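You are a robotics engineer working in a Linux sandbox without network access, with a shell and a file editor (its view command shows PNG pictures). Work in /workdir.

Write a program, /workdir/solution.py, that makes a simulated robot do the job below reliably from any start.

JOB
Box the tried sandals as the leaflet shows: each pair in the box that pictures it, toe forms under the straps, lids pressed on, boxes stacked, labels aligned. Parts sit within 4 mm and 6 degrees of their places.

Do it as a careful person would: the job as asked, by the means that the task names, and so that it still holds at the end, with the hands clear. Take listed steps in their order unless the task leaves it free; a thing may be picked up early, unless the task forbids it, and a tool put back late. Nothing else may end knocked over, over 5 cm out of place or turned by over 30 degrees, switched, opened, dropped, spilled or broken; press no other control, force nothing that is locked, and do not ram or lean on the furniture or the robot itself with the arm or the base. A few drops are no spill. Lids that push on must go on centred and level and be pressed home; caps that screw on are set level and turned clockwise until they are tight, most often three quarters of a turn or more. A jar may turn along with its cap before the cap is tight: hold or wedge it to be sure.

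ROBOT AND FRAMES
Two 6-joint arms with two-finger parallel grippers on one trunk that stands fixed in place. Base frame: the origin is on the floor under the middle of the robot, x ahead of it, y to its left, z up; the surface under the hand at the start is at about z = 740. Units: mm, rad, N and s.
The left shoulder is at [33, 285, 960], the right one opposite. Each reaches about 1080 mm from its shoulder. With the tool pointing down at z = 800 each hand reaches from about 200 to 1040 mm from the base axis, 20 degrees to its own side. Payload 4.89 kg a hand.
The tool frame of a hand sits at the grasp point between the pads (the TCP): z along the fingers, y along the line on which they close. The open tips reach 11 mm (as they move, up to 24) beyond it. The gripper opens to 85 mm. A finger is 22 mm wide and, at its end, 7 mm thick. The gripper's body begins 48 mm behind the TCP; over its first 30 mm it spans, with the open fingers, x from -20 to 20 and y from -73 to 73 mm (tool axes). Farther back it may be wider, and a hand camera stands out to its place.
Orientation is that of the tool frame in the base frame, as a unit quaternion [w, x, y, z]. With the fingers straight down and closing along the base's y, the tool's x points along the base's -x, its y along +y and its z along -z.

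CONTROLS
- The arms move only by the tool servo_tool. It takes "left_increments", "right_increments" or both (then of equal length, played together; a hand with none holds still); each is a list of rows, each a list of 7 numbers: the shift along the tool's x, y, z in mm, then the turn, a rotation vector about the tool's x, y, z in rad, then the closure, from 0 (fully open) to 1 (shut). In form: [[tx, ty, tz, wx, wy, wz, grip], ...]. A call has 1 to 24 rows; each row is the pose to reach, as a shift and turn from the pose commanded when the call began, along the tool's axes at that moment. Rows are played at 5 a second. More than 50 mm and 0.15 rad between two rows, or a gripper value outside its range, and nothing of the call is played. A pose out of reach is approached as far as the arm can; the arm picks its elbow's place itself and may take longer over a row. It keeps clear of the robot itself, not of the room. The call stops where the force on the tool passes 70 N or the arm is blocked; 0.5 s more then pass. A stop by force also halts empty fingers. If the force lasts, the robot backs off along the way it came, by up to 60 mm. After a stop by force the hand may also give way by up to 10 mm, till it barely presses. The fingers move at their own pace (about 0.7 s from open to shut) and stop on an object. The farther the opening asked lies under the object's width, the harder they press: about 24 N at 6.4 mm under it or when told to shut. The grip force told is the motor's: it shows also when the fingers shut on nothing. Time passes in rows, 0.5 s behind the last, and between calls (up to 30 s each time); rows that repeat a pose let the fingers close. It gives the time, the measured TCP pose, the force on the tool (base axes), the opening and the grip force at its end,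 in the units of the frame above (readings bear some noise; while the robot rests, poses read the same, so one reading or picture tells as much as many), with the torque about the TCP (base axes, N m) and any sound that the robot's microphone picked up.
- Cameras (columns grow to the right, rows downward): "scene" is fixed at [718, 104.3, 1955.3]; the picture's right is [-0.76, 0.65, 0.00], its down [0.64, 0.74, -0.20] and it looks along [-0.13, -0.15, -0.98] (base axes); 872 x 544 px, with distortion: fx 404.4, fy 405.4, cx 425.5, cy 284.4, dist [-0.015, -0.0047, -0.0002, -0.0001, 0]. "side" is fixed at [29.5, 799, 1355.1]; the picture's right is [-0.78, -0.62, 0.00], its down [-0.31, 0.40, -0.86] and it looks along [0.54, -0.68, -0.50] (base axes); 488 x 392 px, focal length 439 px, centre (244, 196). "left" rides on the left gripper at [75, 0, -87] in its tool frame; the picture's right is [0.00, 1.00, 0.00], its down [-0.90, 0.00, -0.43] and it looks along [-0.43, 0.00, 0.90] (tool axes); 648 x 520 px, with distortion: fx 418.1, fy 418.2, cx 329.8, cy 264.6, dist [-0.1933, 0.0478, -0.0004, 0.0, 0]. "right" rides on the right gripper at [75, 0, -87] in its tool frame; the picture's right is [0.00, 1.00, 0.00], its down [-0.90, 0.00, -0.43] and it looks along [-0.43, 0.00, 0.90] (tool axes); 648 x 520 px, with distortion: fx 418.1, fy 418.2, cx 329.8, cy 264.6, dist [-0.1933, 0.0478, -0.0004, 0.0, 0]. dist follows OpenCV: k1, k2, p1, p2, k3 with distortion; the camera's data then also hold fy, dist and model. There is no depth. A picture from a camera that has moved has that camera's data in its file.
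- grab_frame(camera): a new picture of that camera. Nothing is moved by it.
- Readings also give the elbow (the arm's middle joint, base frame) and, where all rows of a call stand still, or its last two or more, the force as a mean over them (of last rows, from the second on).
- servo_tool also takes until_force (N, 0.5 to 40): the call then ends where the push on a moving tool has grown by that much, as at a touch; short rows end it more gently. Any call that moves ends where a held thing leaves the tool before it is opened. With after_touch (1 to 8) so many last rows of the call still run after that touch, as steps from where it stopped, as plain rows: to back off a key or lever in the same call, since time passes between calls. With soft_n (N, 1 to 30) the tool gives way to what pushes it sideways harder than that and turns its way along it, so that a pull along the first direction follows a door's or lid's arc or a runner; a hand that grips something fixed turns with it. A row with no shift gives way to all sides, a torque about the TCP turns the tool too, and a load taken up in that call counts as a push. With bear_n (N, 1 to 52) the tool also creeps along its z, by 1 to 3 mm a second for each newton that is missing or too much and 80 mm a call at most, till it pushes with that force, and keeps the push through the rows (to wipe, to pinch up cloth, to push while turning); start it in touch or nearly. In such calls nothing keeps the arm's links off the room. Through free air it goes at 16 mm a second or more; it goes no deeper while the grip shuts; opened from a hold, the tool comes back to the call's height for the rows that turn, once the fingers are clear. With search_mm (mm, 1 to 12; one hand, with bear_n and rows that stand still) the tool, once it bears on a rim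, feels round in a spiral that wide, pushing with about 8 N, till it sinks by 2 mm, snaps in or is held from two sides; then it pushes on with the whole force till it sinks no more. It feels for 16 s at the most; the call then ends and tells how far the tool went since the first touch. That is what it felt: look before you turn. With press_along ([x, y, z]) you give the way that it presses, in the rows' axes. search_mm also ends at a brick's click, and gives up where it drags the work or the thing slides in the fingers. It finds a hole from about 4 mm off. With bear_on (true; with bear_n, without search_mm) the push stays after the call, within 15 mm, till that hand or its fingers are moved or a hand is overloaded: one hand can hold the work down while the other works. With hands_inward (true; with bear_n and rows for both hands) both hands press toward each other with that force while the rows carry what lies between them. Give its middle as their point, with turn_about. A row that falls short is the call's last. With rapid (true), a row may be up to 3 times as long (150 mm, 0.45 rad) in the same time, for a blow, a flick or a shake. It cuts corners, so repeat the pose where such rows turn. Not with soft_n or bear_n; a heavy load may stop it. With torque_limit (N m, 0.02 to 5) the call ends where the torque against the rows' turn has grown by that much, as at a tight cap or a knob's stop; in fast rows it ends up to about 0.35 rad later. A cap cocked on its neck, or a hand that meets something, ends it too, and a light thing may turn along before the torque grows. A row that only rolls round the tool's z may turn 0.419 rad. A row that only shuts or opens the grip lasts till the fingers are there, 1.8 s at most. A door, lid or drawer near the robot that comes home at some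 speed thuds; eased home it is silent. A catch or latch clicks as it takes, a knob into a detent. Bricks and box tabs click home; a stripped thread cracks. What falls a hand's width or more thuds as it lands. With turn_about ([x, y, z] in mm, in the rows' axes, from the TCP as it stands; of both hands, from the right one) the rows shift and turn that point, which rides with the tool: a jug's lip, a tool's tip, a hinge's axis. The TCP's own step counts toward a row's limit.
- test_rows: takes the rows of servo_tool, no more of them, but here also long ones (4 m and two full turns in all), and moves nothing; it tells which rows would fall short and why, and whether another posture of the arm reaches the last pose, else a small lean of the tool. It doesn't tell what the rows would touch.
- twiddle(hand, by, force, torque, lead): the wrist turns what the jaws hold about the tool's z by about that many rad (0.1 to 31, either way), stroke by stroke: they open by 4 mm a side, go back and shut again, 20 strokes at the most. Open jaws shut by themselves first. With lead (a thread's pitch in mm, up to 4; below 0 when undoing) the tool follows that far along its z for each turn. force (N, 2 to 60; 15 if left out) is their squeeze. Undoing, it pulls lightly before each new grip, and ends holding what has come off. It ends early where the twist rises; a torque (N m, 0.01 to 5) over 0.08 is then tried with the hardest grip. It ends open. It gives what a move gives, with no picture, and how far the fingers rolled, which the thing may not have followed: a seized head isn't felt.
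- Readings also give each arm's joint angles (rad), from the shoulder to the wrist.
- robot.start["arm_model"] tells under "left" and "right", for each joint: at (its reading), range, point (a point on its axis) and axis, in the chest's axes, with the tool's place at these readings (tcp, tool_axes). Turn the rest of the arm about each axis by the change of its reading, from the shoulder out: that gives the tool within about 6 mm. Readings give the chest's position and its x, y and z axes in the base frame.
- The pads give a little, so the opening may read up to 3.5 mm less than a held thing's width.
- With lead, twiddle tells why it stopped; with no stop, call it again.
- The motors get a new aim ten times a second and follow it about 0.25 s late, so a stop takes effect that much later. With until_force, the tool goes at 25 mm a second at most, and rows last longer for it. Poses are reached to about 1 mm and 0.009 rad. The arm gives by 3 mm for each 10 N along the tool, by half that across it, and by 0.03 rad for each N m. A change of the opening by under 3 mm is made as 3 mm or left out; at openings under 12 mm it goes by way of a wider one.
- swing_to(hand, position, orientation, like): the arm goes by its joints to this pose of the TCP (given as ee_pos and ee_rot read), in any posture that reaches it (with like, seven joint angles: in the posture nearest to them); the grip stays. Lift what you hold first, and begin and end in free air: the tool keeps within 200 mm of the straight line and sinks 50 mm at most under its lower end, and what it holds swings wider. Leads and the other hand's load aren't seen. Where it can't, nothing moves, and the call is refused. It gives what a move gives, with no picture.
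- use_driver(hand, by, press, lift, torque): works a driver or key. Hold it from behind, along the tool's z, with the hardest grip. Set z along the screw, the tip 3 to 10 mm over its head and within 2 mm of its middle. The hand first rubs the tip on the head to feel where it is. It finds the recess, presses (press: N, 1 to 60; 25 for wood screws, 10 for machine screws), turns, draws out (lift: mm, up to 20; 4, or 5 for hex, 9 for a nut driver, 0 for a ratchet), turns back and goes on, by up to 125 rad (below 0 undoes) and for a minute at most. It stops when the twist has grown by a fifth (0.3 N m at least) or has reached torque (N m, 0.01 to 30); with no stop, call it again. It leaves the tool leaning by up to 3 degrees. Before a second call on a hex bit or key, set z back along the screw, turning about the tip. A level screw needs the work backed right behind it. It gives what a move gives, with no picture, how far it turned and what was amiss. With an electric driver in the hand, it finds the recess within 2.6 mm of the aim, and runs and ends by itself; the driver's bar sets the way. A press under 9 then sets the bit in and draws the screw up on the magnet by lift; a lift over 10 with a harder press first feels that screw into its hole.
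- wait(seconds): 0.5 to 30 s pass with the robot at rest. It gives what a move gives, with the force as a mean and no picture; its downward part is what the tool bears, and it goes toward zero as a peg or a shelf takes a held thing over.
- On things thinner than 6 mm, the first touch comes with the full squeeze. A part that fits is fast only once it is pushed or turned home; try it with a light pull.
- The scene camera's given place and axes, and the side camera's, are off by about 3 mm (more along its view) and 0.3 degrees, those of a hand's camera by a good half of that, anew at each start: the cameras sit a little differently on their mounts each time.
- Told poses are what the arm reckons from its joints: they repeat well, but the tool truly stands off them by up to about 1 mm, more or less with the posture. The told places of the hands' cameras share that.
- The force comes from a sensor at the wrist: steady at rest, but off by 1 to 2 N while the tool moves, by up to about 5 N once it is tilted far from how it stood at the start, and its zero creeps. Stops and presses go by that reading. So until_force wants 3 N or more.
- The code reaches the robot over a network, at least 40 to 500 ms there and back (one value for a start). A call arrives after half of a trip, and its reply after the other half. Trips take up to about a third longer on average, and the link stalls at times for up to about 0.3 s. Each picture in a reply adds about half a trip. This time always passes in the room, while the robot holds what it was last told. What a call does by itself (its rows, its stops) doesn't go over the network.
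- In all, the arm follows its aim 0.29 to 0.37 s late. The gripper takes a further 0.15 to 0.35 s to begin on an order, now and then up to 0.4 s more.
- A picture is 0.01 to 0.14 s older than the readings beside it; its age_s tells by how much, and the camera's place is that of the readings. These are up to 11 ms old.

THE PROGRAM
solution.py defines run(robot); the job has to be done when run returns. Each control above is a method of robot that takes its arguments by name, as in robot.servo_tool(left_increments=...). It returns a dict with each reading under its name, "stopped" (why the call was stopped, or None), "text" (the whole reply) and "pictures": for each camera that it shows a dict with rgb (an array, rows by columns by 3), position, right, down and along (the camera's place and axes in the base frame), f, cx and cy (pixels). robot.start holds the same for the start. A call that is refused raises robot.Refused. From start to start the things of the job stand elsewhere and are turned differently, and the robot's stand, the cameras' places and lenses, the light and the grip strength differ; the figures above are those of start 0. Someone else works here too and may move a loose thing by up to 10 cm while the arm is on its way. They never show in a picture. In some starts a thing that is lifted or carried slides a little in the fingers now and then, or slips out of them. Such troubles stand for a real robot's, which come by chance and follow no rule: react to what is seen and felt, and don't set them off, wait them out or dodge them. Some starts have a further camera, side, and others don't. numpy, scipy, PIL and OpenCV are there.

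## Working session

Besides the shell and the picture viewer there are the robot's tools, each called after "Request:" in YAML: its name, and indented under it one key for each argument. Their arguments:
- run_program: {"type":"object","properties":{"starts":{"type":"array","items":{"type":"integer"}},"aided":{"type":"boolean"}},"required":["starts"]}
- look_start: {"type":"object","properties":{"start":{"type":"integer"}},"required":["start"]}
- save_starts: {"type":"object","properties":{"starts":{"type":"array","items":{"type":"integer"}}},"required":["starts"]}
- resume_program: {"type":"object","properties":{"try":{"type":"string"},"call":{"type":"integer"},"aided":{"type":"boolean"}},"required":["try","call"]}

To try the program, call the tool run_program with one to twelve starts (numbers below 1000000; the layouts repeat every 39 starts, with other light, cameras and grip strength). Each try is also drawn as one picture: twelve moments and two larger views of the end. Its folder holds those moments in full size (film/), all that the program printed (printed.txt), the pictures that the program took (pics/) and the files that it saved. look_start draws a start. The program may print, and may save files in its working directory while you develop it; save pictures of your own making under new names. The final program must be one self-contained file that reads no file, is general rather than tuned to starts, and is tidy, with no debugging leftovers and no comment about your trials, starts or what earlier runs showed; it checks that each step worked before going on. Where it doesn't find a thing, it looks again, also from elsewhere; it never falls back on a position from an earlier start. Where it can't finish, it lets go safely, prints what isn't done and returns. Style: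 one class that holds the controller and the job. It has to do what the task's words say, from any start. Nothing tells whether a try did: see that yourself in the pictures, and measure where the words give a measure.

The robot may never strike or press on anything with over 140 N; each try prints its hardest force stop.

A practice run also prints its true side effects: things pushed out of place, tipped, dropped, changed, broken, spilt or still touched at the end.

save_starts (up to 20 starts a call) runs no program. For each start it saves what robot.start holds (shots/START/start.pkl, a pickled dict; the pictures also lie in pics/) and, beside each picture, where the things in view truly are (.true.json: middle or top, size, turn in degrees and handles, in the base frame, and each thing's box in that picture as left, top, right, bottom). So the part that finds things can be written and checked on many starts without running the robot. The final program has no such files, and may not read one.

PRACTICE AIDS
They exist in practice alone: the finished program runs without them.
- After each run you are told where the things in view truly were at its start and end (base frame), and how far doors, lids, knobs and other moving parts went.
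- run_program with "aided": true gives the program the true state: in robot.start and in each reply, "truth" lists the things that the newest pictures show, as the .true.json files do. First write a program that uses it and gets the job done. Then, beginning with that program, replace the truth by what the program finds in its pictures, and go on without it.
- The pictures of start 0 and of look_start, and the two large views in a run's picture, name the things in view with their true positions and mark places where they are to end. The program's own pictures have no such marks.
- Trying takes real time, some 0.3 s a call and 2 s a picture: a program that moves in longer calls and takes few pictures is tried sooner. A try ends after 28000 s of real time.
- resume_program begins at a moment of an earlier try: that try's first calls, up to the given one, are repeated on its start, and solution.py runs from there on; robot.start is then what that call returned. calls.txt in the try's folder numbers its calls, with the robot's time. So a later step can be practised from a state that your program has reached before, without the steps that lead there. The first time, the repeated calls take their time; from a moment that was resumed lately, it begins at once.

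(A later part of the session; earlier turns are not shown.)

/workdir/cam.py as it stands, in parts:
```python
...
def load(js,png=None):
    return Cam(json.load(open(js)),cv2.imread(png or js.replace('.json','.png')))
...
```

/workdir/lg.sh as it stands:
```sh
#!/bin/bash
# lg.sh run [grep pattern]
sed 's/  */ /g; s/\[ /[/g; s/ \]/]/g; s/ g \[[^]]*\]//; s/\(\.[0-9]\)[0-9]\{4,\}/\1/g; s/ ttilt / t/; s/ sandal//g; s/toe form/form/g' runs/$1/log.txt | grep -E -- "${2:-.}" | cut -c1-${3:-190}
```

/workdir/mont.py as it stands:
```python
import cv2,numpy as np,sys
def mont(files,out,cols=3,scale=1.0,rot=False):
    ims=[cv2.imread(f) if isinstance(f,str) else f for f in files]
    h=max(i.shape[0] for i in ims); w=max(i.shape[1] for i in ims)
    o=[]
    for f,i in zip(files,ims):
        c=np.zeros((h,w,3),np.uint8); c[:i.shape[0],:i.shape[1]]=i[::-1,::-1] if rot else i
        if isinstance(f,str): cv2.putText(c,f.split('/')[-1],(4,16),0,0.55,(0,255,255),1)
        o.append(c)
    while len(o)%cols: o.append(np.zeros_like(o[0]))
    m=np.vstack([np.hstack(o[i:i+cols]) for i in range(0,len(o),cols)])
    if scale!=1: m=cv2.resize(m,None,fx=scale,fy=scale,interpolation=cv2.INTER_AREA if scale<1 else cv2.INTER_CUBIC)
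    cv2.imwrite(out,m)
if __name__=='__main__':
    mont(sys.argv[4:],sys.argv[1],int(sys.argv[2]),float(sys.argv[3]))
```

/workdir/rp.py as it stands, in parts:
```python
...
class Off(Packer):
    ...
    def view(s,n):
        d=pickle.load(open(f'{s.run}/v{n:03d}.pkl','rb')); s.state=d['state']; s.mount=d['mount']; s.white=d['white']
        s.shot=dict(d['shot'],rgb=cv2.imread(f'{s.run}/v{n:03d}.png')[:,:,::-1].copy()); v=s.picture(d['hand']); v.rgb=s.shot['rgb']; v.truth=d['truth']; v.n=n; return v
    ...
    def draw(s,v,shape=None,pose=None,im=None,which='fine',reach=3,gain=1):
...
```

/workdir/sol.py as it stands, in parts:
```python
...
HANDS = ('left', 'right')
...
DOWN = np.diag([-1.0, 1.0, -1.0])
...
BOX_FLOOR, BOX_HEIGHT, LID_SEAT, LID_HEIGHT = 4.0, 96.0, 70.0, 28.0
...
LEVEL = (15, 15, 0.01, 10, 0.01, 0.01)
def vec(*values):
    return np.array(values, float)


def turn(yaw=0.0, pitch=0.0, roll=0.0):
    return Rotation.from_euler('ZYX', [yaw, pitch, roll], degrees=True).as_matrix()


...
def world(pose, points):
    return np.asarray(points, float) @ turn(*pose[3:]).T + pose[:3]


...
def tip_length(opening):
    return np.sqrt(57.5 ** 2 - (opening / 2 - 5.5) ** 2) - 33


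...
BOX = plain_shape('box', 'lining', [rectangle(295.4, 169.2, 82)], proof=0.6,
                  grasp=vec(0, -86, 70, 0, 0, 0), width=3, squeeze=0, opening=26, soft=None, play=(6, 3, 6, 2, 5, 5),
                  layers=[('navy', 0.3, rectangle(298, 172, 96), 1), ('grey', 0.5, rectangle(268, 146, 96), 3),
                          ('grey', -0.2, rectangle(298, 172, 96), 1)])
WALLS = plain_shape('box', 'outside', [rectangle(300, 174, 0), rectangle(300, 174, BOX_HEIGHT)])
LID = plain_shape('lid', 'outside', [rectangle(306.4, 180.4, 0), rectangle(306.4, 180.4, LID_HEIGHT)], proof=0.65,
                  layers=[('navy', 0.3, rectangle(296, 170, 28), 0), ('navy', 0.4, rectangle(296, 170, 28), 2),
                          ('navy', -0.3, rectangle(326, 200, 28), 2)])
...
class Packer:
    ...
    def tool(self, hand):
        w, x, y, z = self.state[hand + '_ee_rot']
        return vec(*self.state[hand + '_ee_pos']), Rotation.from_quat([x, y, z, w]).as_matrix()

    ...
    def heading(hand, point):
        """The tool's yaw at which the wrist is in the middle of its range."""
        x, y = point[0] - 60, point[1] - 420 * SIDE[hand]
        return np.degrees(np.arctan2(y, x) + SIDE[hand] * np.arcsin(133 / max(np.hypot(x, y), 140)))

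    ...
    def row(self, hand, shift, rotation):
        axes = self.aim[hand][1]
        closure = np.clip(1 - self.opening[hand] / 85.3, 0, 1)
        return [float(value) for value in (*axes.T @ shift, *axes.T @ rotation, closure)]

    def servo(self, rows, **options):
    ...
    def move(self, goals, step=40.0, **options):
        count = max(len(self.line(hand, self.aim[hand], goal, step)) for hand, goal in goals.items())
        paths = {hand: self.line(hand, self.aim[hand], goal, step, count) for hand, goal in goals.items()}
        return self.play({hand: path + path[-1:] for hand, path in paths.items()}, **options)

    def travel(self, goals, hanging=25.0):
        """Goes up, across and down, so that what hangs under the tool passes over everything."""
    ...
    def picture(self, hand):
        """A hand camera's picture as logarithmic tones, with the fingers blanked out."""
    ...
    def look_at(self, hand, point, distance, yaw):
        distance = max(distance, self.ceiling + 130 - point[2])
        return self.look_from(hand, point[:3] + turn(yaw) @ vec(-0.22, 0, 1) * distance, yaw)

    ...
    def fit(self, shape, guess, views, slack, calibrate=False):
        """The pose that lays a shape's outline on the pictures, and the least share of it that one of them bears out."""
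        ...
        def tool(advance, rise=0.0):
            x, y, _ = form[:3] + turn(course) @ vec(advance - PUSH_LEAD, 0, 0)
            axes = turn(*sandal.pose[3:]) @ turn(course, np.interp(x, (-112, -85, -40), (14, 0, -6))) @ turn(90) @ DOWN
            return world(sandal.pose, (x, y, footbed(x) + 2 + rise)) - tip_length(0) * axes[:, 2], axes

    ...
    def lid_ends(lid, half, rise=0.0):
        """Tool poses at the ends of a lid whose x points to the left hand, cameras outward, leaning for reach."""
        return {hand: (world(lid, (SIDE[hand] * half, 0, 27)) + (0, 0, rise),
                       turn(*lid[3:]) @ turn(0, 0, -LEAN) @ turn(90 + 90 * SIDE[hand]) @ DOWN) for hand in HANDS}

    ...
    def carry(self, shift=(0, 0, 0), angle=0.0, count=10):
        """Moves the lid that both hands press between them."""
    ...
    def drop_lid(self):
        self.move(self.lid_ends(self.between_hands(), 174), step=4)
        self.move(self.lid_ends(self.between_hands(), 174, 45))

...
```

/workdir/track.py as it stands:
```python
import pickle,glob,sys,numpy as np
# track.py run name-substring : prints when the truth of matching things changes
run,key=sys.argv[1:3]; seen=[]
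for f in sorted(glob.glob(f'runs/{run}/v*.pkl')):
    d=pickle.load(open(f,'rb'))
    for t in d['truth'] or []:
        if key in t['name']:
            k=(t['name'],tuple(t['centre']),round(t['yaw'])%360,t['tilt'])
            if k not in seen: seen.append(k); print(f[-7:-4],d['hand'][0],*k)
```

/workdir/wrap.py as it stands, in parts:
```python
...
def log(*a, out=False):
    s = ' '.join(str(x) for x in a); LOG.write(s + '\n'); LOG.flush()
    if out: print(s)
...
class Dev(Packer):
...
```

View /workdir/tmp/m.png

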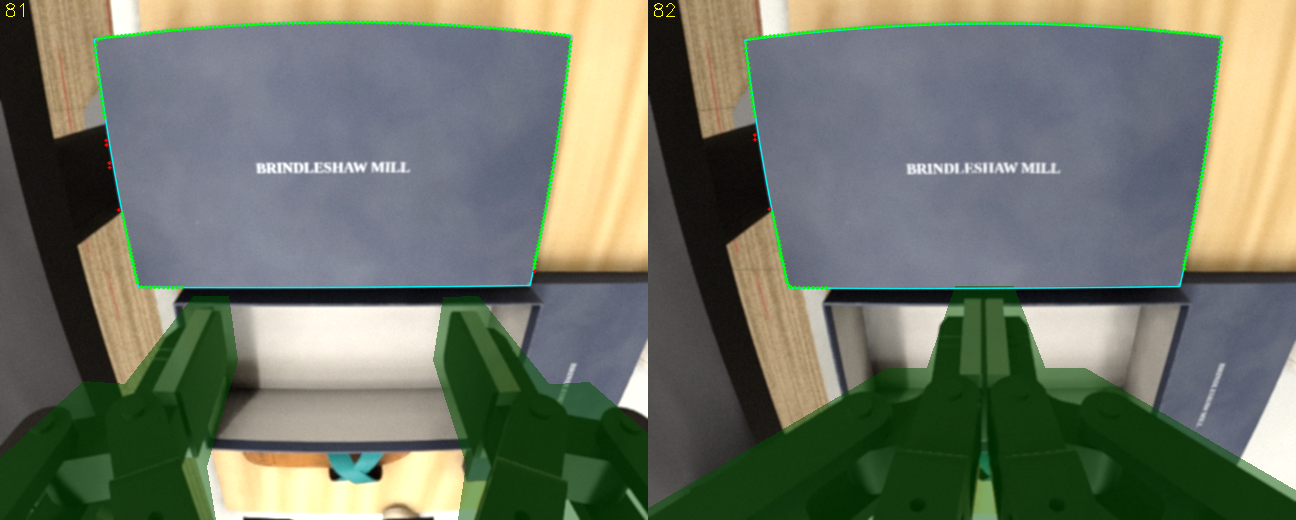

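```bash
cd /workdir && ./lg.sh 034_start7 | sed -n '/> stack/,$p' | awk '!s[$0]++' | grep -vE "^ *(>|<) (find|load_offset|form_in)|^ bear \[" | cut -c1-150 | head -130; ./lg.sh 034_start7 "TEXT" 230
```

```text
 > stack c239 t601 (box, box)
 > lid_on c239 t601 (right, box)
 !short 240 left [330. 560. 1080.] [331.5 560.9 1081.8] [-0.2 -0.2 0.4]
 fit lid [80] -> [540.7 102.1 818.7 -0.2 0.2 0.3] q 0.90 ERR [0.7 0. -0.3] -0.2 t0
 < lid_on [540.7 102.1 818.7 -0.2 0.2 0.3]
 > install c242 t610 (box, [540.7 102.1 847. -0.2 0. 0.], (1.4, 1.4, 0.8), [540.3 -110.4 749. -0.3 -0. -0.])
 fit box [81] -> [540.8 -112.3 748.9 -0.3 0. -0.] q 0.97 ERR [0.8 0.7 -0.1] -0.3 t0
 fit box [81] -> [540.8 -112.3 749. -0.3 0. -0.] q 0.97 ERR [0.8 0.7 -0.] -0.3 t0
 > pick c244 t614 (right, box, [540.8 -112.3 749. -0.3 0. -0.], v81)
 fit box [81, 82] -> [540.8 -112.2 749. -0.3 -0.1 0.1] q 0.97 ERR [0.7 0.7 -0.] -0.3 t0
 fit box [81, 82] -> [540.8 -112.3 749. -0.3 -0. 0.] q 0.96 ERR [0.8 0.7 -0.] -0.3 t0
 fit box [83] -> [540.8 -112.2 749. -0.4 0. -0.3] q 1.00 ERR [0.8 1. 0.] -0.4 t0
 < pick w 2.7 [0. 1. 1.1] grasp [0.1 -85.4 69.6 0.1 0.1 0.3]
 > set_down c250 t626 ([540.7 102.1 847. -0.2 0. 0.])
 fit box [84] -> [541.5 102.8 966.2 -0.5 0.3 -0.7] q 1.00 ERR [-0.3 0.4 0.2] -0.5 t0
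 fit box [85] -> [541.5 102.4 856.6 -0.5 0. -0.1] q 1.00 ERR [-0.5 0.5 0.6] -0.5 t0
 fit box [86] -> [541.3 101.8 847.2 -0.5 0.1 -0.] q 0.98 ERR [0.4 0.8 0.2] -0.5 t0
 fit box [86] -> [541.3 101.8 847. -0.6 0. 0.] q 0.98 ERR [0.3 0.8 -0.] -0.6 t0
 < install (right, [541.3 101.8 847. -0.6 0. 0.])
 > install c260 t649 (teal left, [541.7 144.8 851. -0.6 0. 0.], (2, 1.6, 1.5))
 fit teal left [87] -> [554. 426.7 749.1 -3.7 0.7 1.4] q 0.73 ERR [0.3 -1. -0.5] 0.3 t0
 fit teal left [87] -> [553.8 426.4 749. -3.8 0. 0.] q 0.73 ERR [-0.2 -0.6 -0.5] 0.2 t0
 fit box [88] -> [541.1 100.9 847. -0.4 -0.2 -0.] q 0.98 ERR [-0.1 -0.1 0.] -0.4 t0
 fit box [88] -> [541. 100.9 847. -0.4 -0. -0.] q 0.98 ERR [0. -0.1 -0.] -0.4 t0
 > pick c266 t670 (left, teal left, [553.8 426.4 749. -3.8 0. 0.], v87)
 fit teal left [87, 89] -> [553.9 426.7 749.3 -3.8 0.4 0.8] q 0.73 ERR [0. -0.7 -0.2] 0.2 t0
 fit teal left [87, 89] -> [553.5 426.6 749. -3.9 0. 0.] q 0.73 ERR [-0.5 -0.4 -0.5] 0.1 t0
 fit teal left [90] -> [554.3 420.9 757.5 -2.7 0.6 -4.7] q 0.73 ERR [-0.4 -3.1 7.9] 0.3 t0
 < pick w 38.4 [-0.6 1.5 0.9] grasp [31.5 2.7 49.2 89.9 0.2 -0.3]
 > set_down c273 t688 ([541.3 143.9 851. -0.4 -0. -0.])
 fit teal left [91] -> [542.1 137. 974.5 1. 0.8 -4.6] q 0.72 ERR [0.4 -3.1 7.9] 1.0 t0
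 fit teal left [92] -> [543. 136.6 869.2 1.1 0.6 -5.5] q 0.72 ERR [0.2 -4. 8.6] 0.1 t0
 fit teal left [93] -> [542.8 143.5 851.1 0.3 0.4 1.] q 0.76 ERR [-0. -1. -0.4] 0.3 t0
 fit teal left [93] -> [542.6 143.3 851. 0.2 0. 0.] q 0.75 ERR [-0.4 -0.7 -0.5] 0.2 t0
 fit box [94] -> [541. 100.8 847. -0.4 -0.2 0.] q 0.97 ERR [-0.2 -0.2 0.] -0.4 t0
 fit box [94] -> [540.9 100.8 847. -0.4 -0. -0.] q 0.97 ERR [-0.1 -0.2 -0.] -0.4 t0
 < install (left, [542.6 143.3 851. 0.2 0. 0.])
 > install c286 t716 (teal right, [540.7 57.8 851. 179.6 0. 0.], (2, 1.6, 1.5))
 fit teal right [95] -> [536.2 -299.2 748.1 5.1 -0.3 2.2] q 0.02 ERR [38.1 58.9 -1.5] 4.1 t0
 fit teal right [95] -> [536.4 -300.3 749. 5.9 -0. 0.] q 0.02 ERR [38.4 58.7 -0.5] 4.9 t0
 fit teal right [95] -> [536.1 -301.3 749. 6.7 -0. 0.] q 0.02 ERR [38.1 57.7 -0.5] 5.7 t0
 fit teal right [95] -> [498.9 -357.7 750. 0.7 -0.3 -1.4] q 0.70 ERR [0.7 1.9 0.5] -0.3 t0
 fit teal right [95] -> [498.9 -357.5 749. 0.7 0. -0.] q 0.70 ERR [0.9 1.5 -0.5] -0.3 t0
 fit teal right [96] -> [499.6 -357.3 748.8 0.8 0.9 1.6] q 0.71 ERR [2. 1.1 -0.7] -0.2 t0
 fit teal right [96] -> [499.3 -357.6 749. 0.6 0. 0.] q 0.71 ERR [1.3 1.4 -0.5] -0.4 t0
 !short 292 right [541. 115.3 1131.] [544.3 115.4 1129.1] [0.1 -0.1 -0.4]
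 fit box [97] -> [541.5 101.7 847. -0.6 0.1 -0.1] q 0.97 ERR [0.6 0.8 0.] -0.6 t0
 fit box [97] -> [541.5 101.8 847. -0.6 0. -0.] q 0.97 ERR [0.5 0.8 -0.] -0.6 t0
 > pick c293 t737 (right, teal right, [499.3 -357.6 749. 0.6 0. 0.], v96)
 fit teal right [96, 98] -> [499.4 -357.4 749.3 0.7 0.4 1.] q 0.71 ERR [1.6 1.2 -0.2] -0.3 t0
 fit teal right [96, 98] -> [499.1 -357.5 749. 0.6 0. 0.] q 0.71 ERR [1.1 1.5 -0.5] -0.4 t0
 fit teal right [99] -> [500.8 -362.2 758.2 -0.3 -0.2 -5.3] q 0.71 ERR [1.7 -2.9 8.6] -0.3 t0
 < pick w 38.4 [0.3 0.2 0.5] grasp [31. -2.8 49.3 90.1 0. -0.2]
 > set_down c299 t750 ([541.1 58.8 851. 179.4 -0. 0.])
 fit teal right [100] -> [541.5 63.3 971.5 179.5 2.3 -5.1] q 0.68 ERR [-1.5 4.1 8.9] 0.5 t1
 fit teal right [101] -> [539.5 64.5 868.6 178.4 -0.7 -5.3] q 0.69 ERR [-0.3 4.2 9.] 0.4 t2
 fit teal right [102] -> [540.6 58.4 850.9 177.5 0.5 1.7] q 0.71 ERR [-0.6 1.1 -0.6] -0.5 t0
 fit teal right [102] -> [540.9 58.7 851. 177.5 0. 0.] q 0.71 ERR [-0.1 0.7 -0.5] -0.5 t0
 fit box [103] -> [541.4 102. 847. -0.6 0.2 -0.1] q 0.96 ERR [0.6 1. 0.] -0.6 t0
 fit box [103] -> [541.5 102.1 847. -0.6 0. -0.] q 0.96 ERR [0.5 1.1 -0.] -0.6 t0
 > pick c313 t783 (right, teal right, [540.9 58.7 851. 177.5 0. 0.], v102)
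 fit teal right [102, 104] -> [540.5 58.5 851.4 177.5 0.2 0.3] q 0.72 ERR [-0.6 0.7 -0.1] -0.5 t0
 fit teal right [102, 104] -> [540.6 58.5 851. 177.4 0. 0.] q 0.71 ERR [-0.4 0.5 -0.5] -0.6 t0
 fit teal right [105] -> [541. 63.2 859.8 176.4 0.5 -4.9] q 0.68 ERR [-0.4 4.1 8.2] 0.4 t0
 < pick w 38.4 [0.1 0.2 3.2] grasp [31. -3.6 49.9 89.5 0.3 0.2]
 > set_down c320 t800 ([541. 59.1 851. 179.4 -0. 0.])
 fit teal right [106] -> [541.6 63.8 976.1 178.4 0.3 -5.2] q 0.70 ERR [-0.6 3.6 8.5] 0.4 t0
 fit teal right [107] -> [541.4 63.3 868. 178.5 0.6 -4.7] q 0.70 ERR [-0.9 3.3 8.4] 0.5 t0
 fit teal right [108] -> [541.8 57.5 851.2 177.5 0.6 1.2] q 0.70 ERR [-0.4 0. -0.4] -0.5 t0
 fit teal right [108] -> [542.2 57.7 851. 177.4 0. 0.] q 0.70 ERR [0.2 -0.3 -0.5] -0.6 t0
 fit box [109] -> [541.7 102. 847.1 -0.5 0.1 -0.] q 0.96 ERR [-0.2 1.1 0.1] -0.5 t0
 fit box [109] -> [541.8 102.1 847. -0.5 0. 0.] q 0.96 ERR [-0.2 1.1 -0.] -0.5 t0
 > pick c333 t826 (right, teal right, [542.2 57.7 851. 177.4 0. 0.], v108)
 fit teal right [108, 110] -> [541.8 57.5 851. 177.4 0.3 1.] q 0.70 ERR [-0.3 -0.1 -0.5] -0.6 t0
 fit teal right [108, 110] -> [542. 57.7 851. 177.4 0. 0.] q 0.70 ERR [-0. -0.3 -0.5] -0.6 t0
 fit teal right [111] -> [542.7 62. 859.3 176.5 0.7 -4.7] q 0.68 ERR [-0.7 4. 7.7] 0.5 t0
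 < pick w 38.4 [0.6 0.1 0.2] grasp [30.4 -3.3 49.4 89.6 0.2 0.2]
 > set_down c340 t843 ([541.4 59.1 851. 179.5 -0. -0.])
 fit teal right [112] -> [541.9 63.5 975.1 178.4 0.5 -5.1] q 0.70 ERR [-0.4 3.4 8.5] 0.4 t0
 fit teal right [113] -> [542.5 62.2 869.2 178.9 0.7 -4.5] q 0.69 ERR [-0.8 3.3 8.6] -0.1 t0
 fit teal right [114] -> [542.3 57.6 850.9 177.8 0.7 1.5] q 0.70 ERR [-0.9 0.2 -0.6] -0.2 t0
 fit teal right [114] -> [542.7 57.9 851. 177.7 0. 0.] q 0.70 ERR [-0.3 -0.1 -0.5] -0.3 t0
 fit box [115] -> [542.2 101.8 846.9 -0.6 0.1 -0.1] q 0.96 ERR [0.2 0.9 -0.1] -0.6 t0
 fit box [115] -> [542.2 101.9 847. -0.6 0. -0.] q 0.96 ERR [0.2 0.9 -0.] -0.6 t0
 < install (right, [542.7 57.9 851. 177.7 0. 0.])
 > insert_form c353 t869 (teal left)
 > install c353 t869 (form, [484.5 144.7 866.3 0.2 0. 0.], (7, 2.4, 4))
 fit form [116] -> [733.9 -455.9 744.4 122.4 -1.8 -0.6] q 0.96 ERR [2. 1.9 -2.6] -1.6 t11
 fit form [116] -> [733.1 -456.5 749. 122.3 -0. 0.] q 0.94 ERR [1.1 1.5 2.] -1.7 t11
 fit form [116] -> [733.1 -456.5 749. 122. 0. 0.] q 0.94 ERR [1.1 1.5 2.] -2.0 t11
 fit teal left [117] -> [544.2 144.2 851. 0.1 0.5 1.2] q 0.75 ERR [1.4 -0.3 -0.5] 0.1 t0
 fit teal left [117] -> [543.9 144. 851. 0.1 0. 0.] q 0.75 ERR [0.9 -0. -0.5] 0.1 t0
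 > pick c357 t880 (right, form, [733.1 -456.5 749. -57.7 0. -0.], v116)
 fit form [116, 118] -> [733.1 -455.6 747.3 -55.2 12.5 3.] q 0.96 ERR [1.9 0.5 0.1] 0.8 t11
 fit form [116, 118] -> [732.5 -456.5 749. -59.9 0. 0.] q 0.62 ERR [0.5 1.5 2.] -3.9 t11
 fit form [116, 118] -> [732.5 -456.5 749. -59.8 0. 0.] q 0.62 ERR [0.5 1.5 2.] -3.8 t11
 fit form [119] -> [731.6 -457. 748.6 -54.5 12.4 3.4] q 0.39 ERR [0.3 0.2 1.4] 1.5 t9
 < pick w 68.0 [1.3 -0.7 2.2] grasp [0.6 0.5 18.3 90. 0.1 -0.2]
 > set_down c363 t894 ([485.9 145.5 866.3 0.1 0. 0.])
 fit form [120] -> [487.1 142.9 969.8 -0.3 0.2 -0.1] q 0.55 ERR [-0.9 -1.1 2.8] 0.7 t5
 fit form [121] -> [486.2 140.7 878.8 0.4 -0.2 -0.1] q 0.61 ERR [-0.8 -1.3 3.8] 1.4 t5
 !stop 371 stopped in row 4 (right hand): the force on the tool changed by as much as was asked; the commanded pose now lies on the row's line, as far
 fit form [122] -> [486.7 148.2 870.6 -0.1 7.9 2.4] q 0.94 ERR [0.9 -0.2 4.5] 0.9 t2
 fit form [122] -> [487. 148.7 866.3 -1.1 0. 0.] q 0.83 ERR [0. 0.7 0.3] -0.1 t2
 fit teal left [123] -> [544.4 144.6 850.7 0. 0.6 1.] q 0.60 ERR [1.6 0.2 -0.8] 0.0 t0
 fit teal left [123] -> [544. 144.4 851. -0.1 0. 0.] q 0.60 ERR [1. 0.4 -0.5] -0.1 t0
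 < install (right, [487. 148.7 866.3 -1.1 0. 0.])
 fit teal left [124] -> [544.2 143.6 851. -0. 0. 0.] q 0.52 ERR [1.2 -0.4 -0.5] -0.0 t0
 fit form [124] -> [487.1 148.2 866.2 -1.2 1.3 -0.] q 0.96 ERR [0.3 0.2 0.2] -0.2 t2
 > push c378 t925 (right, teal left, [-57.2 4.6 15.2 -1.2 1.3 -0.], 33, -2.5)
 fit teal left [125] -> [544.4 143.8 851. -0. 0. 0.] q 0.54 ERR [1.4 -0.2 -0.5] -0.0 t0
 fit form [125] -> [520.8 145.6 865.2 -2.5 2.8 -0.1] q 0.74 ERR [0.2 0.6 0.2] 0.5 t3
 > push c383 t943 (right, teal left, [-23.6 1.7 14.2 -2.5 2.8 -0.1], 27.5, -0.1)
 fit teal left [126] -> [544.3 144.1 851. -0. 0. 0.] q 0.62 ERR [1.3 0.1 -0.5] -0.0 t0
 fit form [126] -> [548.3 146.2 864.1 -1.7 2.3 0.] q 0.54 ERR [-0.3 0.2 0.1] -0.7 t2
 > push c388 t961 (right, teal left, [4.1 2.1 13.1 -1.6 2.3 0.], 19.9, 0.9)
 fit teal left [127] -> [544.5 143.8 851. -0.1 0. 0.] q 0.72 ERR [1.5 -0.2 -0.5] -0.1 t0
 fit form [127] -> [568.1 146.4 863.6 -1.6 1.2 0.] q 0.33 ERR [0.3 -0.6 0.6] -1.6 t1
 > insert_form c393 t978 (teal right)
 > install c393 t978 (form, [600.7 57.1 866.3 177.7 0. 0.], (7, 2.4, 4))
 fit form [128] -> [831.6 -451.5 742.3 4.5 -0.2 3.6] q 0.96 ERR [1.7 -0.1 -4.8] -0.5 t21
 fit form [128] -> [831.4 -450.4 749. 4.8 0. 0.] q 0.84 ERR [1.4 1.6 2.] -0.2 t21
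 fit form [128] -> [831.2 -450.5 749. 5.5 0. 0.] q 0.80 ERR [1.2 1.5 2.] 0.5 t21
 !short 396 right [541.9 37.9 1014.] [540.7 36.9 1016.1] [-0.1 0.4 0.]
 fit teal right [129] -> [542.6 58.1 851. 177.7 0.5 1.7] q 0.70 ERR [-0.6 0.8 -0.5] -0.3 t0
 fit teal right [129] -> [542.8 58.4 851. 177.6 0. 0.] q 0.70 ERR [-0.2 0.4 -0.5] -0.4 t0
 > pick c397 t990 (right, form, [831.4 -450.4 749. -175.2 -0. -0.], v128)
 fit form [128, 130] -> [831.5 -448.9 745.1 -174.2 3.9 -18.1] q 0.89 ERR [1.2 0.2 -2.4] 0.8 t21
 fit form [128, 130] -> [831.2 -451.2 749. -175.6 0. -0.] q 0.35 ERR [1.2 0.8 2.] -0.6 t21
 fit form [128, 130] -> [831.2 -451.2 749. -175.5 0. -0.] q 0.33 ERR [1.2 0.8 2.] -0.5 t21
TEXT time: 566.9 left joints allow a turn about the tool's z of: [3.491, -2.443] right joints allow a turn about the tool's z of: [5.585, -0.349] heard: snap
TEXT time: 593.3 left joints allow a turn about the tool's z of: [2.967, -2.967]
TEXT time: 1251.1 left joints allow a turn about the tool's z of: [2.967, -2.967] heard: snap stopped in row 7 (left hand): the force on the tool changed by as much as was asked; the commanded pose now lies on the row's line, as f
TEXT time: 1254.3 left joints allow a turn about the tool's z of: [2.967, -2.967]
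```

View /workdir/runs/034_start7/film.png

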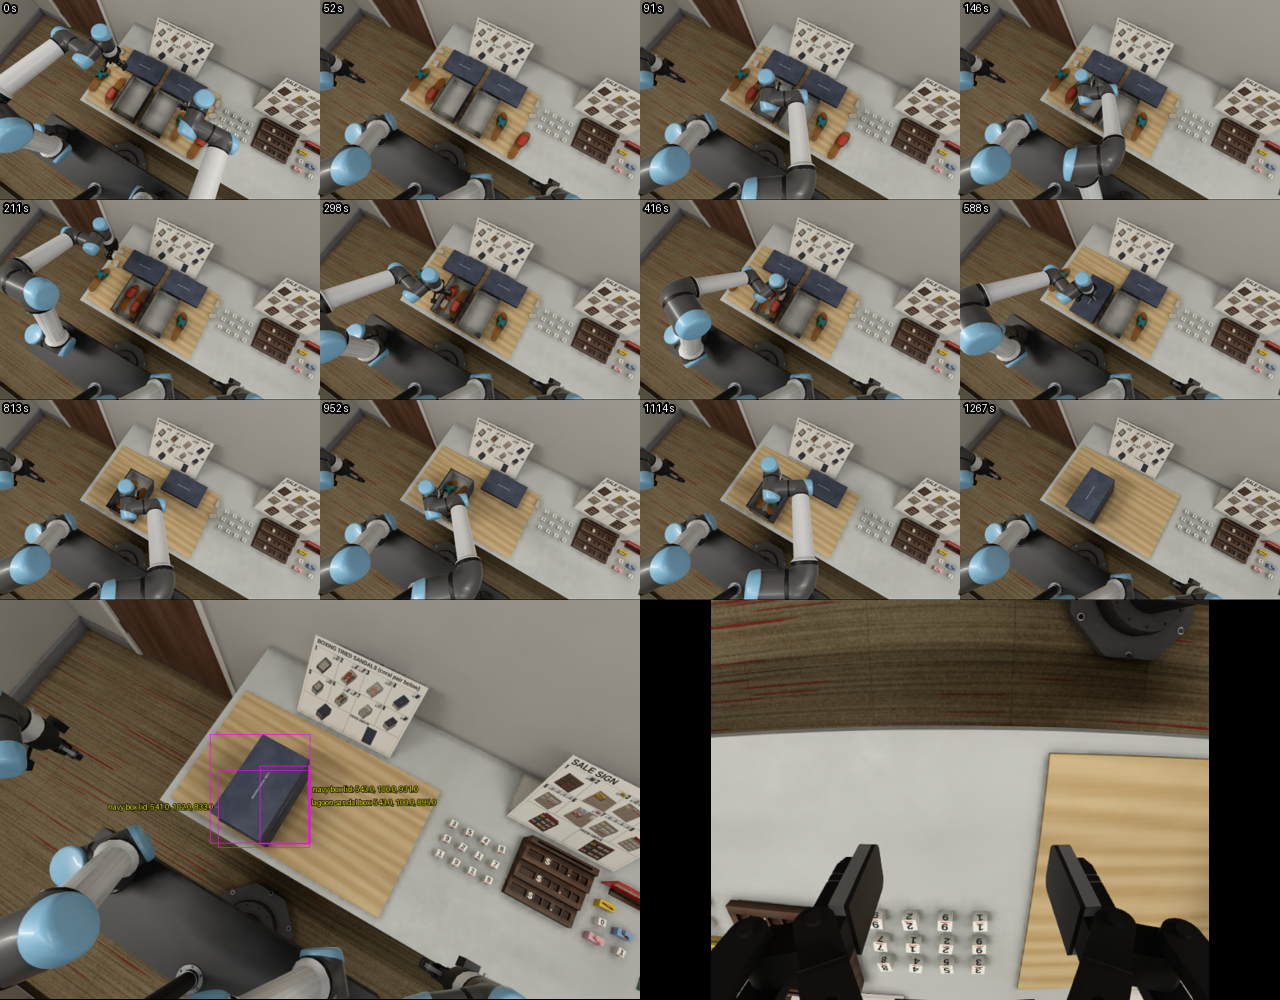

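```bash
cd /workdir && for r in 034_start7 034_start33; do ./lg.sh $r | grep -B9 -A12 "EXC in set_down" | awk '!s[$0]++' | grep -v "load_offset" | cut -c1-230; echo; done; python track.py 034_start7 lid | tail -14;  python track.py 034_start7 "l box"; ./lg.sh 034_start7 "lid_on|fit lid" | tail -9
```

```text
 fit form [36, 38] -> [734.5 383.6 750.5 5.7 -0.4 -5.9] q 0.78 ERR [-0.7 -0.5 1.4] -0.3 t0
 fit form [36, 38] -> [734.3 385.1 749. 5.9 0. -0.] q 0.26 ERR [-0.7 0.1 0.] -0.1 t0
 fit form [39] -> [734.5 383.5 750.9 5.9 -0.4 -5.8] q 0.80 ERR [-0.7 -0.6 1.8] -0.1 t0
 < pick w 68.3 [0. 0.7 1.1] grasp [0. 0.7 17.4 89.9 -0. 0.5]
 > set_down c100 t230 ([482.4 148.5 768.3 -0.8 -0. -0.])
 !stop 101 stopped in row 8 (left hand): the held thing left the tool; the commanded pose is now the measured one ('l', [675.2, 331.0, 889.9], [-0.2, 0.2, 0.2], 63.6)
 EXC in set_down c101 v39: stopped in row 8 (left hand): the held thing left the tool; the commanded pose is now the measured one
 > recover c101 t232 ()
 < recover [675.5 328.8 872.6 4.4 -0.6 -4.7]
 > find c104 t238 (form, [675.5 328.8 749. 4.4 0. 0.], [483.4 149.6 768.3 -1.1 -0. -0.], left)
 fit form [40] -> [675.5 328.8 749. 4.4 0. 0.] q 0.00 ERR [-50.5 -49.2 0.] -1.6 t0
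 fit form [40] -> [726. 376.6 746.7 5.3 -2.7 -0.3] q 1.00 ERR [-0.4 -1.4 -2.3] -0.7 t0
 fit form [40] -> [725.4 376.7 749. 5.3 -0. 0.] q 1.00 ERR [-0.6 -1.3 -0.] -0.7 t0
 fit form [40] -> [725.4 376.6 749. 5.4 -0. 0.] q 1.00 ERR [-0.6 -1.4 -0.] -0.6 t0
 fit form [41] -> [725.1 378.3 747.7 5.9 1.3 1.8] q 1.00 ERR [-0.7 -0. -1.3] -0.1 t0
 fit form [41] -> [725.2 377.9 749. 5.5 0. -0.] q 0.97 ERR [-0.8 -0.1 -0.] -0.5 t0

 fit form [54, 56] -> [796.6 402.9 748.2 177.6 0.1 -3.3] q 0.97 ERR [-0.4 0.4 -0.8] -0.4 t0
 fit form [54, 56] -> [796.5 402.2 749. 177.6 0. -0.] q 0.92 ERR [-0.5 0.2 -0.] -0.4 t0
 fit form [57] -> [796.4 401.8 748.3 177.7 -0. 0.] q 0.84 ERR [-0.6 -0.2 -0.7] -0.3 t1
 < pick w 68.2 [-0.3 -0.2 0.6] grasp [-0.1 0.3 17.7 -89.9 -0. -0.3]
 > set_down c162 t370 ([498. 62.8 768.3 -179.5 -0. -0.])
 !stop 163 stopped in row 11 (left hand): the held thing left the tool; the commanded pose is now the measured one ('l', [727.6, 325.5, 891.1], [-0.3, 0.1, -0.2], 64.4)
 EXC in set_down c163 v57: stopped in row 11 (left hand): the held thing left the tool; the commanded pose is now the measured one
 > recover c163 t373 ()
 < recover [727.8 325.8 873.4 136.6 0. 0.]
 > find c166 t379 (form, [727.8 325.8 749. 136.6 0. 0.], [498. 62.8 768.3 -179.5 -0. -0.], left)
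 fit form [58] -> [730.4 329. 749.4 136.3 -0. 0.2] q 0.02 ERR [-24.6 -26. 0.4] -9.7 t0
 fit form [58] -> [725.7 326.5 749. 134.2 -0. 0.] q 0.03 ERR [-29.3 -28.5 -0.] -11.8 t0
 fit form [58] -> [729.9 328.5 749. 136.3 -0. -0.] q 0.02 ERR [-25.1 -26.5 -0.] -9.7 t0
 fit form [58] -> [754.6 355.9 746.8 146.5 1. 6.3] q 0.95 ERR [0.1 1.8 -2.3] 0.5 t0
 fit form [58] -> [754.6 355.8 749. 147.1 -0. 0.] q 0.79 ERR [-0.4 0.8 -0.] 1.1 t0
 fit form [58] -> [754.5 355.7 749. 146.6 -0. 0.] q 0.80 ERR [-0.5 0.7 -0.] 0.6 t0
 fit form [59] -> [754. 355. 748.5 146.2 -0.5 8.4] q 1.00 ERR [-0.2 1.1 -0.6] 0.2 t0
 fit form [59] -> [754.7 356.1 746.8 146.2 -0. -0.] q 0.98 ERR [-0.3 1.1 -2.2] 0.2 t0

078 l coral slide sandal (540.0, 146.0, 779.0) 359 0
078 l coral slide sandal (540.0, 60.0, 779.0) 180 0
078 l navy box lid (539.0, 102.0, 833.0) 270 0
079 l coral slide sandal (541.0, 59.0, 779.0) 180 0
079 l navy box lid (540.0, 102.0, 833.0) 270 0
144 l navy box lid (542.0, 100.0, 969.0) 270 1
146 l navy box lid (542.0, 102.0, 969.0) 270 1
147 r navy box lid (541.0, 102.0, 969.0) 270 1
148 l navy box lid (542.0, 102.0, 969.0) 269 1
150 l coral slide sandal (541.0, 145.0, 779.0) 359 0
150 l navy box lid (542.0, 101.0, 932.0) 269 0
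151 l coral slide sandal (542.0, 59.0, 779.0) 180 0
151 l navy box lid (541.0, 102.0, 833.0) 270 0
151 l navy box lid (543.0, 100.0, 931.0) 269 0
001 l lagoon sandal box (540.0, -113.0, 797.0) 270 0
001 l coral sandal box (540.0, 103.0, 797.0) 270 0
078 l coral sandal box (539.0, 102.0, 797.0) 270 0
079 l coral sandal box (540.0, 102.0, 797.0) 270 0
084 r lagoon sandal box (542.0, 103.0, 1014.0) 270 0
085 r lagoon sandal box (542.0, 102.0, 904.0) 270 0
086 r lagoon sandal box (541.0, 101.0, 895.0) 270 0
105 r lagoon sandal box (542.0, 101.0, 895.0) 270 0
150 l lagoon sandal box (542.0, 101.0, 895.0) 269 0
151 l lagoon sandal box (543.0, 100.0, 895.0) 269 0
151 l coral sandal box (541.0, 102.0, 797.0) 270 0
 fit lid [150] -> [541.2 100.5 917.8 -0.7 -0.1 0.2] q 0.91 ERR [-0.8 -0.5 -0.2] 0.3 t0
 fit lid [150] -> [541.2 100.5 917.8 -0.7 -0.1 0.2] q 0.91 ERR [-0.8 -0.5 -0.2] 0.3 t0
 fit lid [150] -> [541.2 100.5 917.8 -0.7 -0.1 0.2] q 0.91 ERR [-0.8 -0.5 -0.2] 0.3 t0
 < lid_on [541.2 100.5 917.8 -0.7 -0.1 0.2]
 > lid_on c485 t1258 (left, box)
 fit lid [151] -> [543. 99.5 916.5 -0.7 -0.1 0.1] q 0.90 ERR [-0. -0.5 -0.5] 0.3 t0
 fit lid [151] -> [543. 99.5 916.5 -0.7 -0.1 0.1] q 0.90 ERR [-0. -0.5 -0.5] 0.3 t0
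 fit lid [151] -> [543. 99.5 916.6 -0.7 -0.1 0.1] q 0.90 ERR [-0. -0.5 -0.4] 0.3 t0
 < lid_on [543. 99.5 916.5 -0.7 -0.1 0.1]
```

```bash
cd /workdir
cat > exp2.py <<'EOF'

def run(robot):
    try: exp(robot)
    except Exception: log(traceback.format_exc()[-300:], out=True)
def exp(robot):
    d = Dev(robot); d.opening = {h: d.state[h + '_width'] for h in HANDS}
    def tell(tag, hand='left'):
        v = d.picture(hand); log(tag, [(t['name'][:5], t['centre'], t['yaw']) for t in v.truth if 'box' in t['name'] and t['centre'][0] < 600 and t['centre'][1] > 0], out=True); return v
    lid = vec(440, 102, 819.5, 180, 0, 0)
    for h in HANDS: d.opening[h] = 68
    d.travel(d.lid_ends(lid, 173, 60)); d.move(d.lid_ends(lid, 173), step=5, until_force=6); d.carry(count=8); tell('held')
    d.carry((0, 0, 12), count=8); tell('lifted'); log(d.force('left'), d.force('right'), out=True)
    d.carry((0, 0, -12), count=8); d.drop_lid(); tell('down')
    box = SimpleNamespace(shape=BOX, pose=vec(440, 102, 749, 0, 0, 0))
    def look():
        v = d.look_at('left', vec(440, 102, 847), 275, -90); return d.fit(LID, vec(440, 102, 819, 0, 0, 0), [v], LEVEL)[0]
    p = look(); hand = 'left'
    for force, shift in ((20, (0, 0)), (20, (0, 0)), (52, (0, 0)), (52, (0, 0)), (8, (-3, 0)), (8, (0, 3)), (15, (-3, 0)), (15, (3, 3)), (15, (0, -3)), (8, (-2, 2))):
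        d.opening[hand] = 0
        top = world(p, (0, 0, LID_HEIGHT + tip_length(0))); axes = turn(d.heading(hand, top)) @ DOWN
        d.travel({hand: (top + (0, 0, 12), axes)})
        d.move({hand: (top - (0, 0, 4), axes)}, step=3, until_force=4); f0 = d.force(hand); p0 = d.tool(hand)[0]
        d.servo({hand: [d.row(hand, vec(*shift, 0) * s, np.zeros(3)) for s in (0, 0, 0, 0, .25, .5, .75, 1, 1, 1)]}, bear_n=force); f = d.force(hand); p1 = d.tool(hand)[0]
        d.servo({hand: [d.row(hand, vec(0, 0, rise), np.zeros(3)) for rise in range(3, 40, 3)]})
        q = look(); log(force, shift, 'touch', f0, 'F', f, 'tool', p1 - p0, 'moved', (q - p)[[0, 1, 3]], out=True); p = q
EOF
cat sol.py wrap.py exp2.py > solution.py; sed -n '243,249p' runs/034_start33/calls.txt
```

```text
243 568.0 s servo_tool
244 571.8 s servo_tool
245 575.3 s servo_tool
246 579.7 s servo_tool
247 579.8 s grab_frame
248 584.6 s servo_tool
249 586.6 s servo_tool
```

Request:
resume_program:
  try: "runs/034_start33"
  call: 247
  aided: true

```text
start 33: the program ran to its end; ended at 772 s after 75 calls; force stops 0; side effects: none; picture: runs/035_start33/film.png
truly, at the start (base frame, mm): coral slide sandal middle [360.0, -457.0, 774.0], turned -151.0 degrees; toe form middle [581.0, 417.0, 758.0], turned -69.0 degrees; coral slide sandal middle [437.0, 270.0, 775.0], turned 177.0 degrees; toe form middle [549.0, -450.0, 757.0], turned -48.0 degrees; lagoon sandal box middle [440.0, -113.0, 797.0], turned -90.0 degrees; teal cross-strap sandal middle [413.0, 380.0, 774.0], turned -177.0 degrees; toe form middle [797.0, 402.0, 758.0], turned 178.0 degrees; teal cross-strap sandal middle [437.0, -280.0, 774.0], turned 3.0 degrees; toe form middle [785.0, -455.0, 756.0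], turned 82.0 degrees; navy box lid middle [712.0, 167.0, 763.0], turned 180.0 degrees; navy box lid middle [712.0, -177.0, 763.0], turned 180.0 degrees; coral sandal box middle [440.0, 103.0, 797.0], turned -90.0 degrees; returns board middle [540.0, -5.0, 744.0], turned -90.0 degrees; number one cube middle [580.0, -534.0, 754.0], turned -88.0 degrees; number nine cube middle [642.0, -534.0, 754.0], turned -89.0 degrees; number three cube middle [704.0, -534.0, 754.0], turned -92.0 degrees
truly, at the end (base frame, mm): coral slide sandal middle [443.0, 144.0, 779.0], turned 0.0 degrees; toe form middle [466.0, 147.0, 774.0], turned 1.0 degrees; coral slide sandal middle [445.0, 58.0, 779.0], turned -179.0 degrees; toe form middle [549.0, -452.0, 757.0], turned -49.0 degrees; lagoon sandal box middle [462.0, -92.0, 797.0], turned -90.0 degrees; teal cross-strap sandal middle [413.0, 380.0, 774.0], turned -177.0 degrees; toe form middle [421.0, 57.0, 774.0], turned -1.0 degrees; teal cross-strap sandal middle [437.0, -280.0, 774.0], turned 3.0 degrees; toe form middle [785.0, -455.0, 756.0], turned 82.0 degrees; navy box lid middle [444.0, 101.0, 834.0], turned -89.0 degrees; navy box lid middle [712.0, -177.0, 763.0], turned 180.0 degrees; coral sandal box middle [444.0, 101.0, 797.0], turned -90.0 degrees; returns board middle [540.0, -5.0, 744.0], turned -90.0 degrees; number one cube middle [580.0, -534.0, 754.0], turned -88.0 degrees; number nine cube middle [580.0, -596.0, 754.0], turned -94.0 degrees; number two cube middle [580.0, -658.0, 754.0], turned -85.0 degrees
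held [('navy ', [440.0, 101.0, 834.0], -90.0), ('coral', [440.0, 101.0, 797.0], -90.0)]
lifted [('navy ', [440.0, 102.0, 846.0], -90.0), ('coral', [440.0, 102.0, 797.0], -90.0)]
[-12.4   1.7  -1.5] [12.  -1.  -0.7]
down [('navy ', [440.0, 102.0, 834.0], -89.0), ('coral', [440.0, 102.0, 797.0], -90.0)]
20 (0, 0) touch [ 0.  -0.1  1.2] F [-4.3  2.3 20.6] tool [ 0.2 -0.2 -0.5] moved [ 0.5 -0.2 -0. ]
20 (0, 0) touch [0.3 0.  0.3] F [-3.9  2.4 19.9] tool [ 0.2 -0.1 -0.4] moved [ 0.2 -0.1 -0. ]
52 (0, 0) touch [0.4 0.  0.8] F [-10.4   6.2  50.8] tool [ 0.5 -0.2 -0.8] moved [ 1.  -0.9  0. ]
52 (0, 0) touch [ 0.  -0.7  1.2] F [-10.3   5.4  51. ] tool [ 0.5 -0.3 -0.6] moved [ 0.6 -0.4 -0. ]
8 (-3, 0) touch [ 0.2 -0.6  1. ] F [3.6 1.  7. ] tool [-1.  -0.3  0. ] moved [-0.1  0.1  0. ]
8 (0, 3) touch [ 0.4 -0.4  1. ] F [ 0.1 -4.7  7.1] tool [ 0.1  1.2 -0.2] moved [0.1 0.2 0. ]
15 (-3, 0) touch [ 0.4 -0.1  1.1] F [ 4.2  2.4 14.2] tool [-0.3 -0.2 -0.3] moved [-0.1 -0.1 -0. ]
15 (3, 3) touch [-0.1 -0.5  1. ] F [-6.4 -5.  13.3] tool [ 2.1  1.5 -0.4] moved [1.2 0.7 0. ]
15 (0, -3) touch [ 0.1 -0.3  1. ] F [-2.1  6.7 13.5] tool [ 0.1 -0.6 -0.3] moved [ 0.1 -0.5 -0. ]
8 (-2, 2) touch [ 0.5 -0.5  1.3] F [ 1.6 -2.5  9. ] tool [-0.9  0.8 -0.2] moved [-0.   0.1  0. ]
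```

```bash
cd /workdir && ./lg.sh 035_start33 "TEXT|bear|!|held|lifted|down" 210 | cut -c1-210 | head -24; cat runs/035_start33/printed.txt | head -5; grep -il "snap" runs/*/printed.txt runs/*/log.txt; python - <<'EOF'
import pickle
d=pickle.load(open('/workdir/runs/035_start33/v005.pkl','rb'))
for t in d['truth']:
    if 'box' in t['name']: print(t)
EOF
```

```text
 bear [440. 101. 819.9 179.8 0.2 0.] ('l', [275.7, 101.6, 846.2], [-11.7, 1.7, 1.2]) ('r', [604.3, 100.5, 847.6], [11.9, -0.4, -2.3])
held [('navy ', [440.0, 101.0, 834.0], -90.0), ('coral', [440.0, 101.0, 797.0], -90.0)]
TEXT time: 596.7 left joints allow a turn about the tool's z of: [3.665, -2.269] right joints allow a turn about the tool's z of: [5.585, -0.349] heard: pop
 bear [439.9 101.2 831.5 179.8 0.3 0.] ('l', [275.5, 101.8, 857.6], [-12.4, 1.7, -1.5]) ('r', [604.3, 100.7, 859.4], [12.0, -1.0, -0.7])
lifted [('navy ', [440.0, 102.0, 846.0], -90.0), ('coral', [440.0, 102.0, 797.0], -90.0)]
 bear [440. 101.5 820. 179.8 0.5 0.] ('l', [275.6, 102.0, 845.4], [-12.8, 1.4, -0.9]) ('r', [604.4, 101.0, 848.5], [12.3, -1.2, 0.2])
TEXT time: 601.3 left joints allow a turn about the tool's z of: [3.665, -2.269] right joints allow a turn about the tool's z of: [5.585, -0.349] heard: snap
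 !short 9 right [613.7 101. 848.6] [611.7 102. 846.3] [-1.2 0.2 0.]
down [('navy ', [440.0, 102.0, 834.0], -89.0), ('coral', [440.0, 102.0, 797.0], -90.0)]
 !stop 17 stopped in row 7 (left hand): the force on the tool changed by as much as was asked; the commanded pose now lies on the row's line, as far along as th ('l', [442.2, 104.6, 871.3], [0.0, -0.1, 1.2], 0.
 bear ('l', [442.4, 104.4, 870.8], [-4.3, 2.3, 20.6])
 !stop 23 stopped in row 7 (left hand): the force on the tool changed by as much as was asked; the commanded pose now lies on the row's line, as far along as th ('l', [443.3, 104.4, 871.2], [0.3, 0.0, 0.3], 0.0
 bear ('l', [443.5, 104.3, 870.8], [-3.9, 2.4, 19.9])
 !stop 29 stopped in row 7 (left hand): the force on the tool changed by as much as was asked; the commanded pose now lies on the row's line, as far along as th ('l', [442.8, 104.6, 871.3], [0.4, 0.0, 0.8], 0.0
TEXT time: 655.5 left joints allow a turn about the tool's z of: [2.967, -2.967]
 bear ('l', [443.3, 104.4, 870.5], [-10.4, 6.2, 50.8])
 !stop 35 stopped in row 7 (left hand): the force on the tool changed by as much as was asked; the commanded pose now lies on the row's line, as far along as th ('l', [443.7, 103.5, 871.2], [0.0, -0.7, 1.2], 0.
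TEXT time: 671.2 left joints allow a turn about the tool's z of: [2.967, -2.967]
 bear ('l', [444.2, 103.2, 870.6], [-10.3, 5.4, 51.0])
 !stop 41 stopped in row 7 (left hand): the force on the tool changed by as much as was asked; the commanded pose now lies on the row's line, as far along as th ('l', [444.6, 103.2, 871.2], [0.2, -0.6, 1.0], 0.
 bear ('l', [443.6, 102.9, 871.2], [3.6, 1.0, 7.0])
 !stop 47 stopped in row 7 (left hand): the force on the tool changed by as much as was asked; the commanded pose now lies on the row's line, as far along as th ('l', [444.5, 103.1, 871.2], [0.4, -0.4, 1.0], 0.
 bear ('l', [444.6, 104.3, 871.0], [0.1, -4.7, 7.1])
 !stop 53 stopped in row 7 (left hand): the force on the tool changed by as much as was asked; the commanded pose now lies on the row's line, as far along as th ('l', [444.8, 103.4, 871.2], [0.4, -0.1, 1.1], 0.
held [('navy ', [440.0, 101.0, 834.0], -90.0), ('coral', [440.0, 101.0, 797.0], -90.0)]
lifted [('navy ', [440.0, 102.0, 846.0], -90.0), ('coral', [440.0, 102.0, 797.0], -90.0)]
[-12.4   1.7  -1.5] [12.  -1.  -0.7]
down [('navy ', [440.0, 102.0, 834.0], -89.0), ('coral', [440.0, 102.0, 797.0], -90.0)]
20 (0, 0) touch [ 0.  -0.1  1.2] F [-4.3  2.3 20.6] tool [ 0.2 -0.2 -0.5] moved [ 0.5 -0.2 -0. ]
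runs/033_start7/log.txt
runs/034_start33/log.txt
runs/034_start7/log.txt
runs/035_start33/log.txt
{'name': 'lagoon sandal box', 'centre': [462.0, -92.0, 797.0], 'size': [174.0, 300.0, 96.0], 'yaw': -90.0, 'tilt': 0, 'foot_top_z': [749.0, 845.0]}
{'name': 'navy box lid', 'centre': [440.0, 102.0, 834.0], 'size': [181.0, 307.0, 28.0], 'yaw': -89.0, 'tilt': 0, 'foot_top_z': [820.0, 848.0]}
{'name': 'navy box lid', 'centre': [712.0, -177.0, 763.0], 'size': [181.0, 307.0, 28.0], 'yaw': -180.0, 'tilt': 0, 'foot_top_z': [749.0, 777.0]}
{'name': 'coral sandal box', 'centre': [441.0, 102.0, 797.0], 'size': [174.0, 300.0, 96.0], 'yaw': -90.0, 'tilt': 0, 'foot_top_z': [749.0, 845.0]}
```

```bash
cd /workdir
cat > tmp/v.py <<'EOF'
from rp import *
o=Off('034_start33'); ims=[]
for n in (79,80):
    v=o.view(n); im=o.draw(v,WALLS,vec(439.9,101.8,749.3,.5,0,0),gain=1.3,reach=3); im=o.draw(v,LID,vec(439.7,101.6,856.1,-179.5,.4,-1.1),im=im); ims.append(im)
mont(ims,'tmp/m.png',2,1.1)
EOF
python - < tmp/v.py
```

```text
(no output)
```

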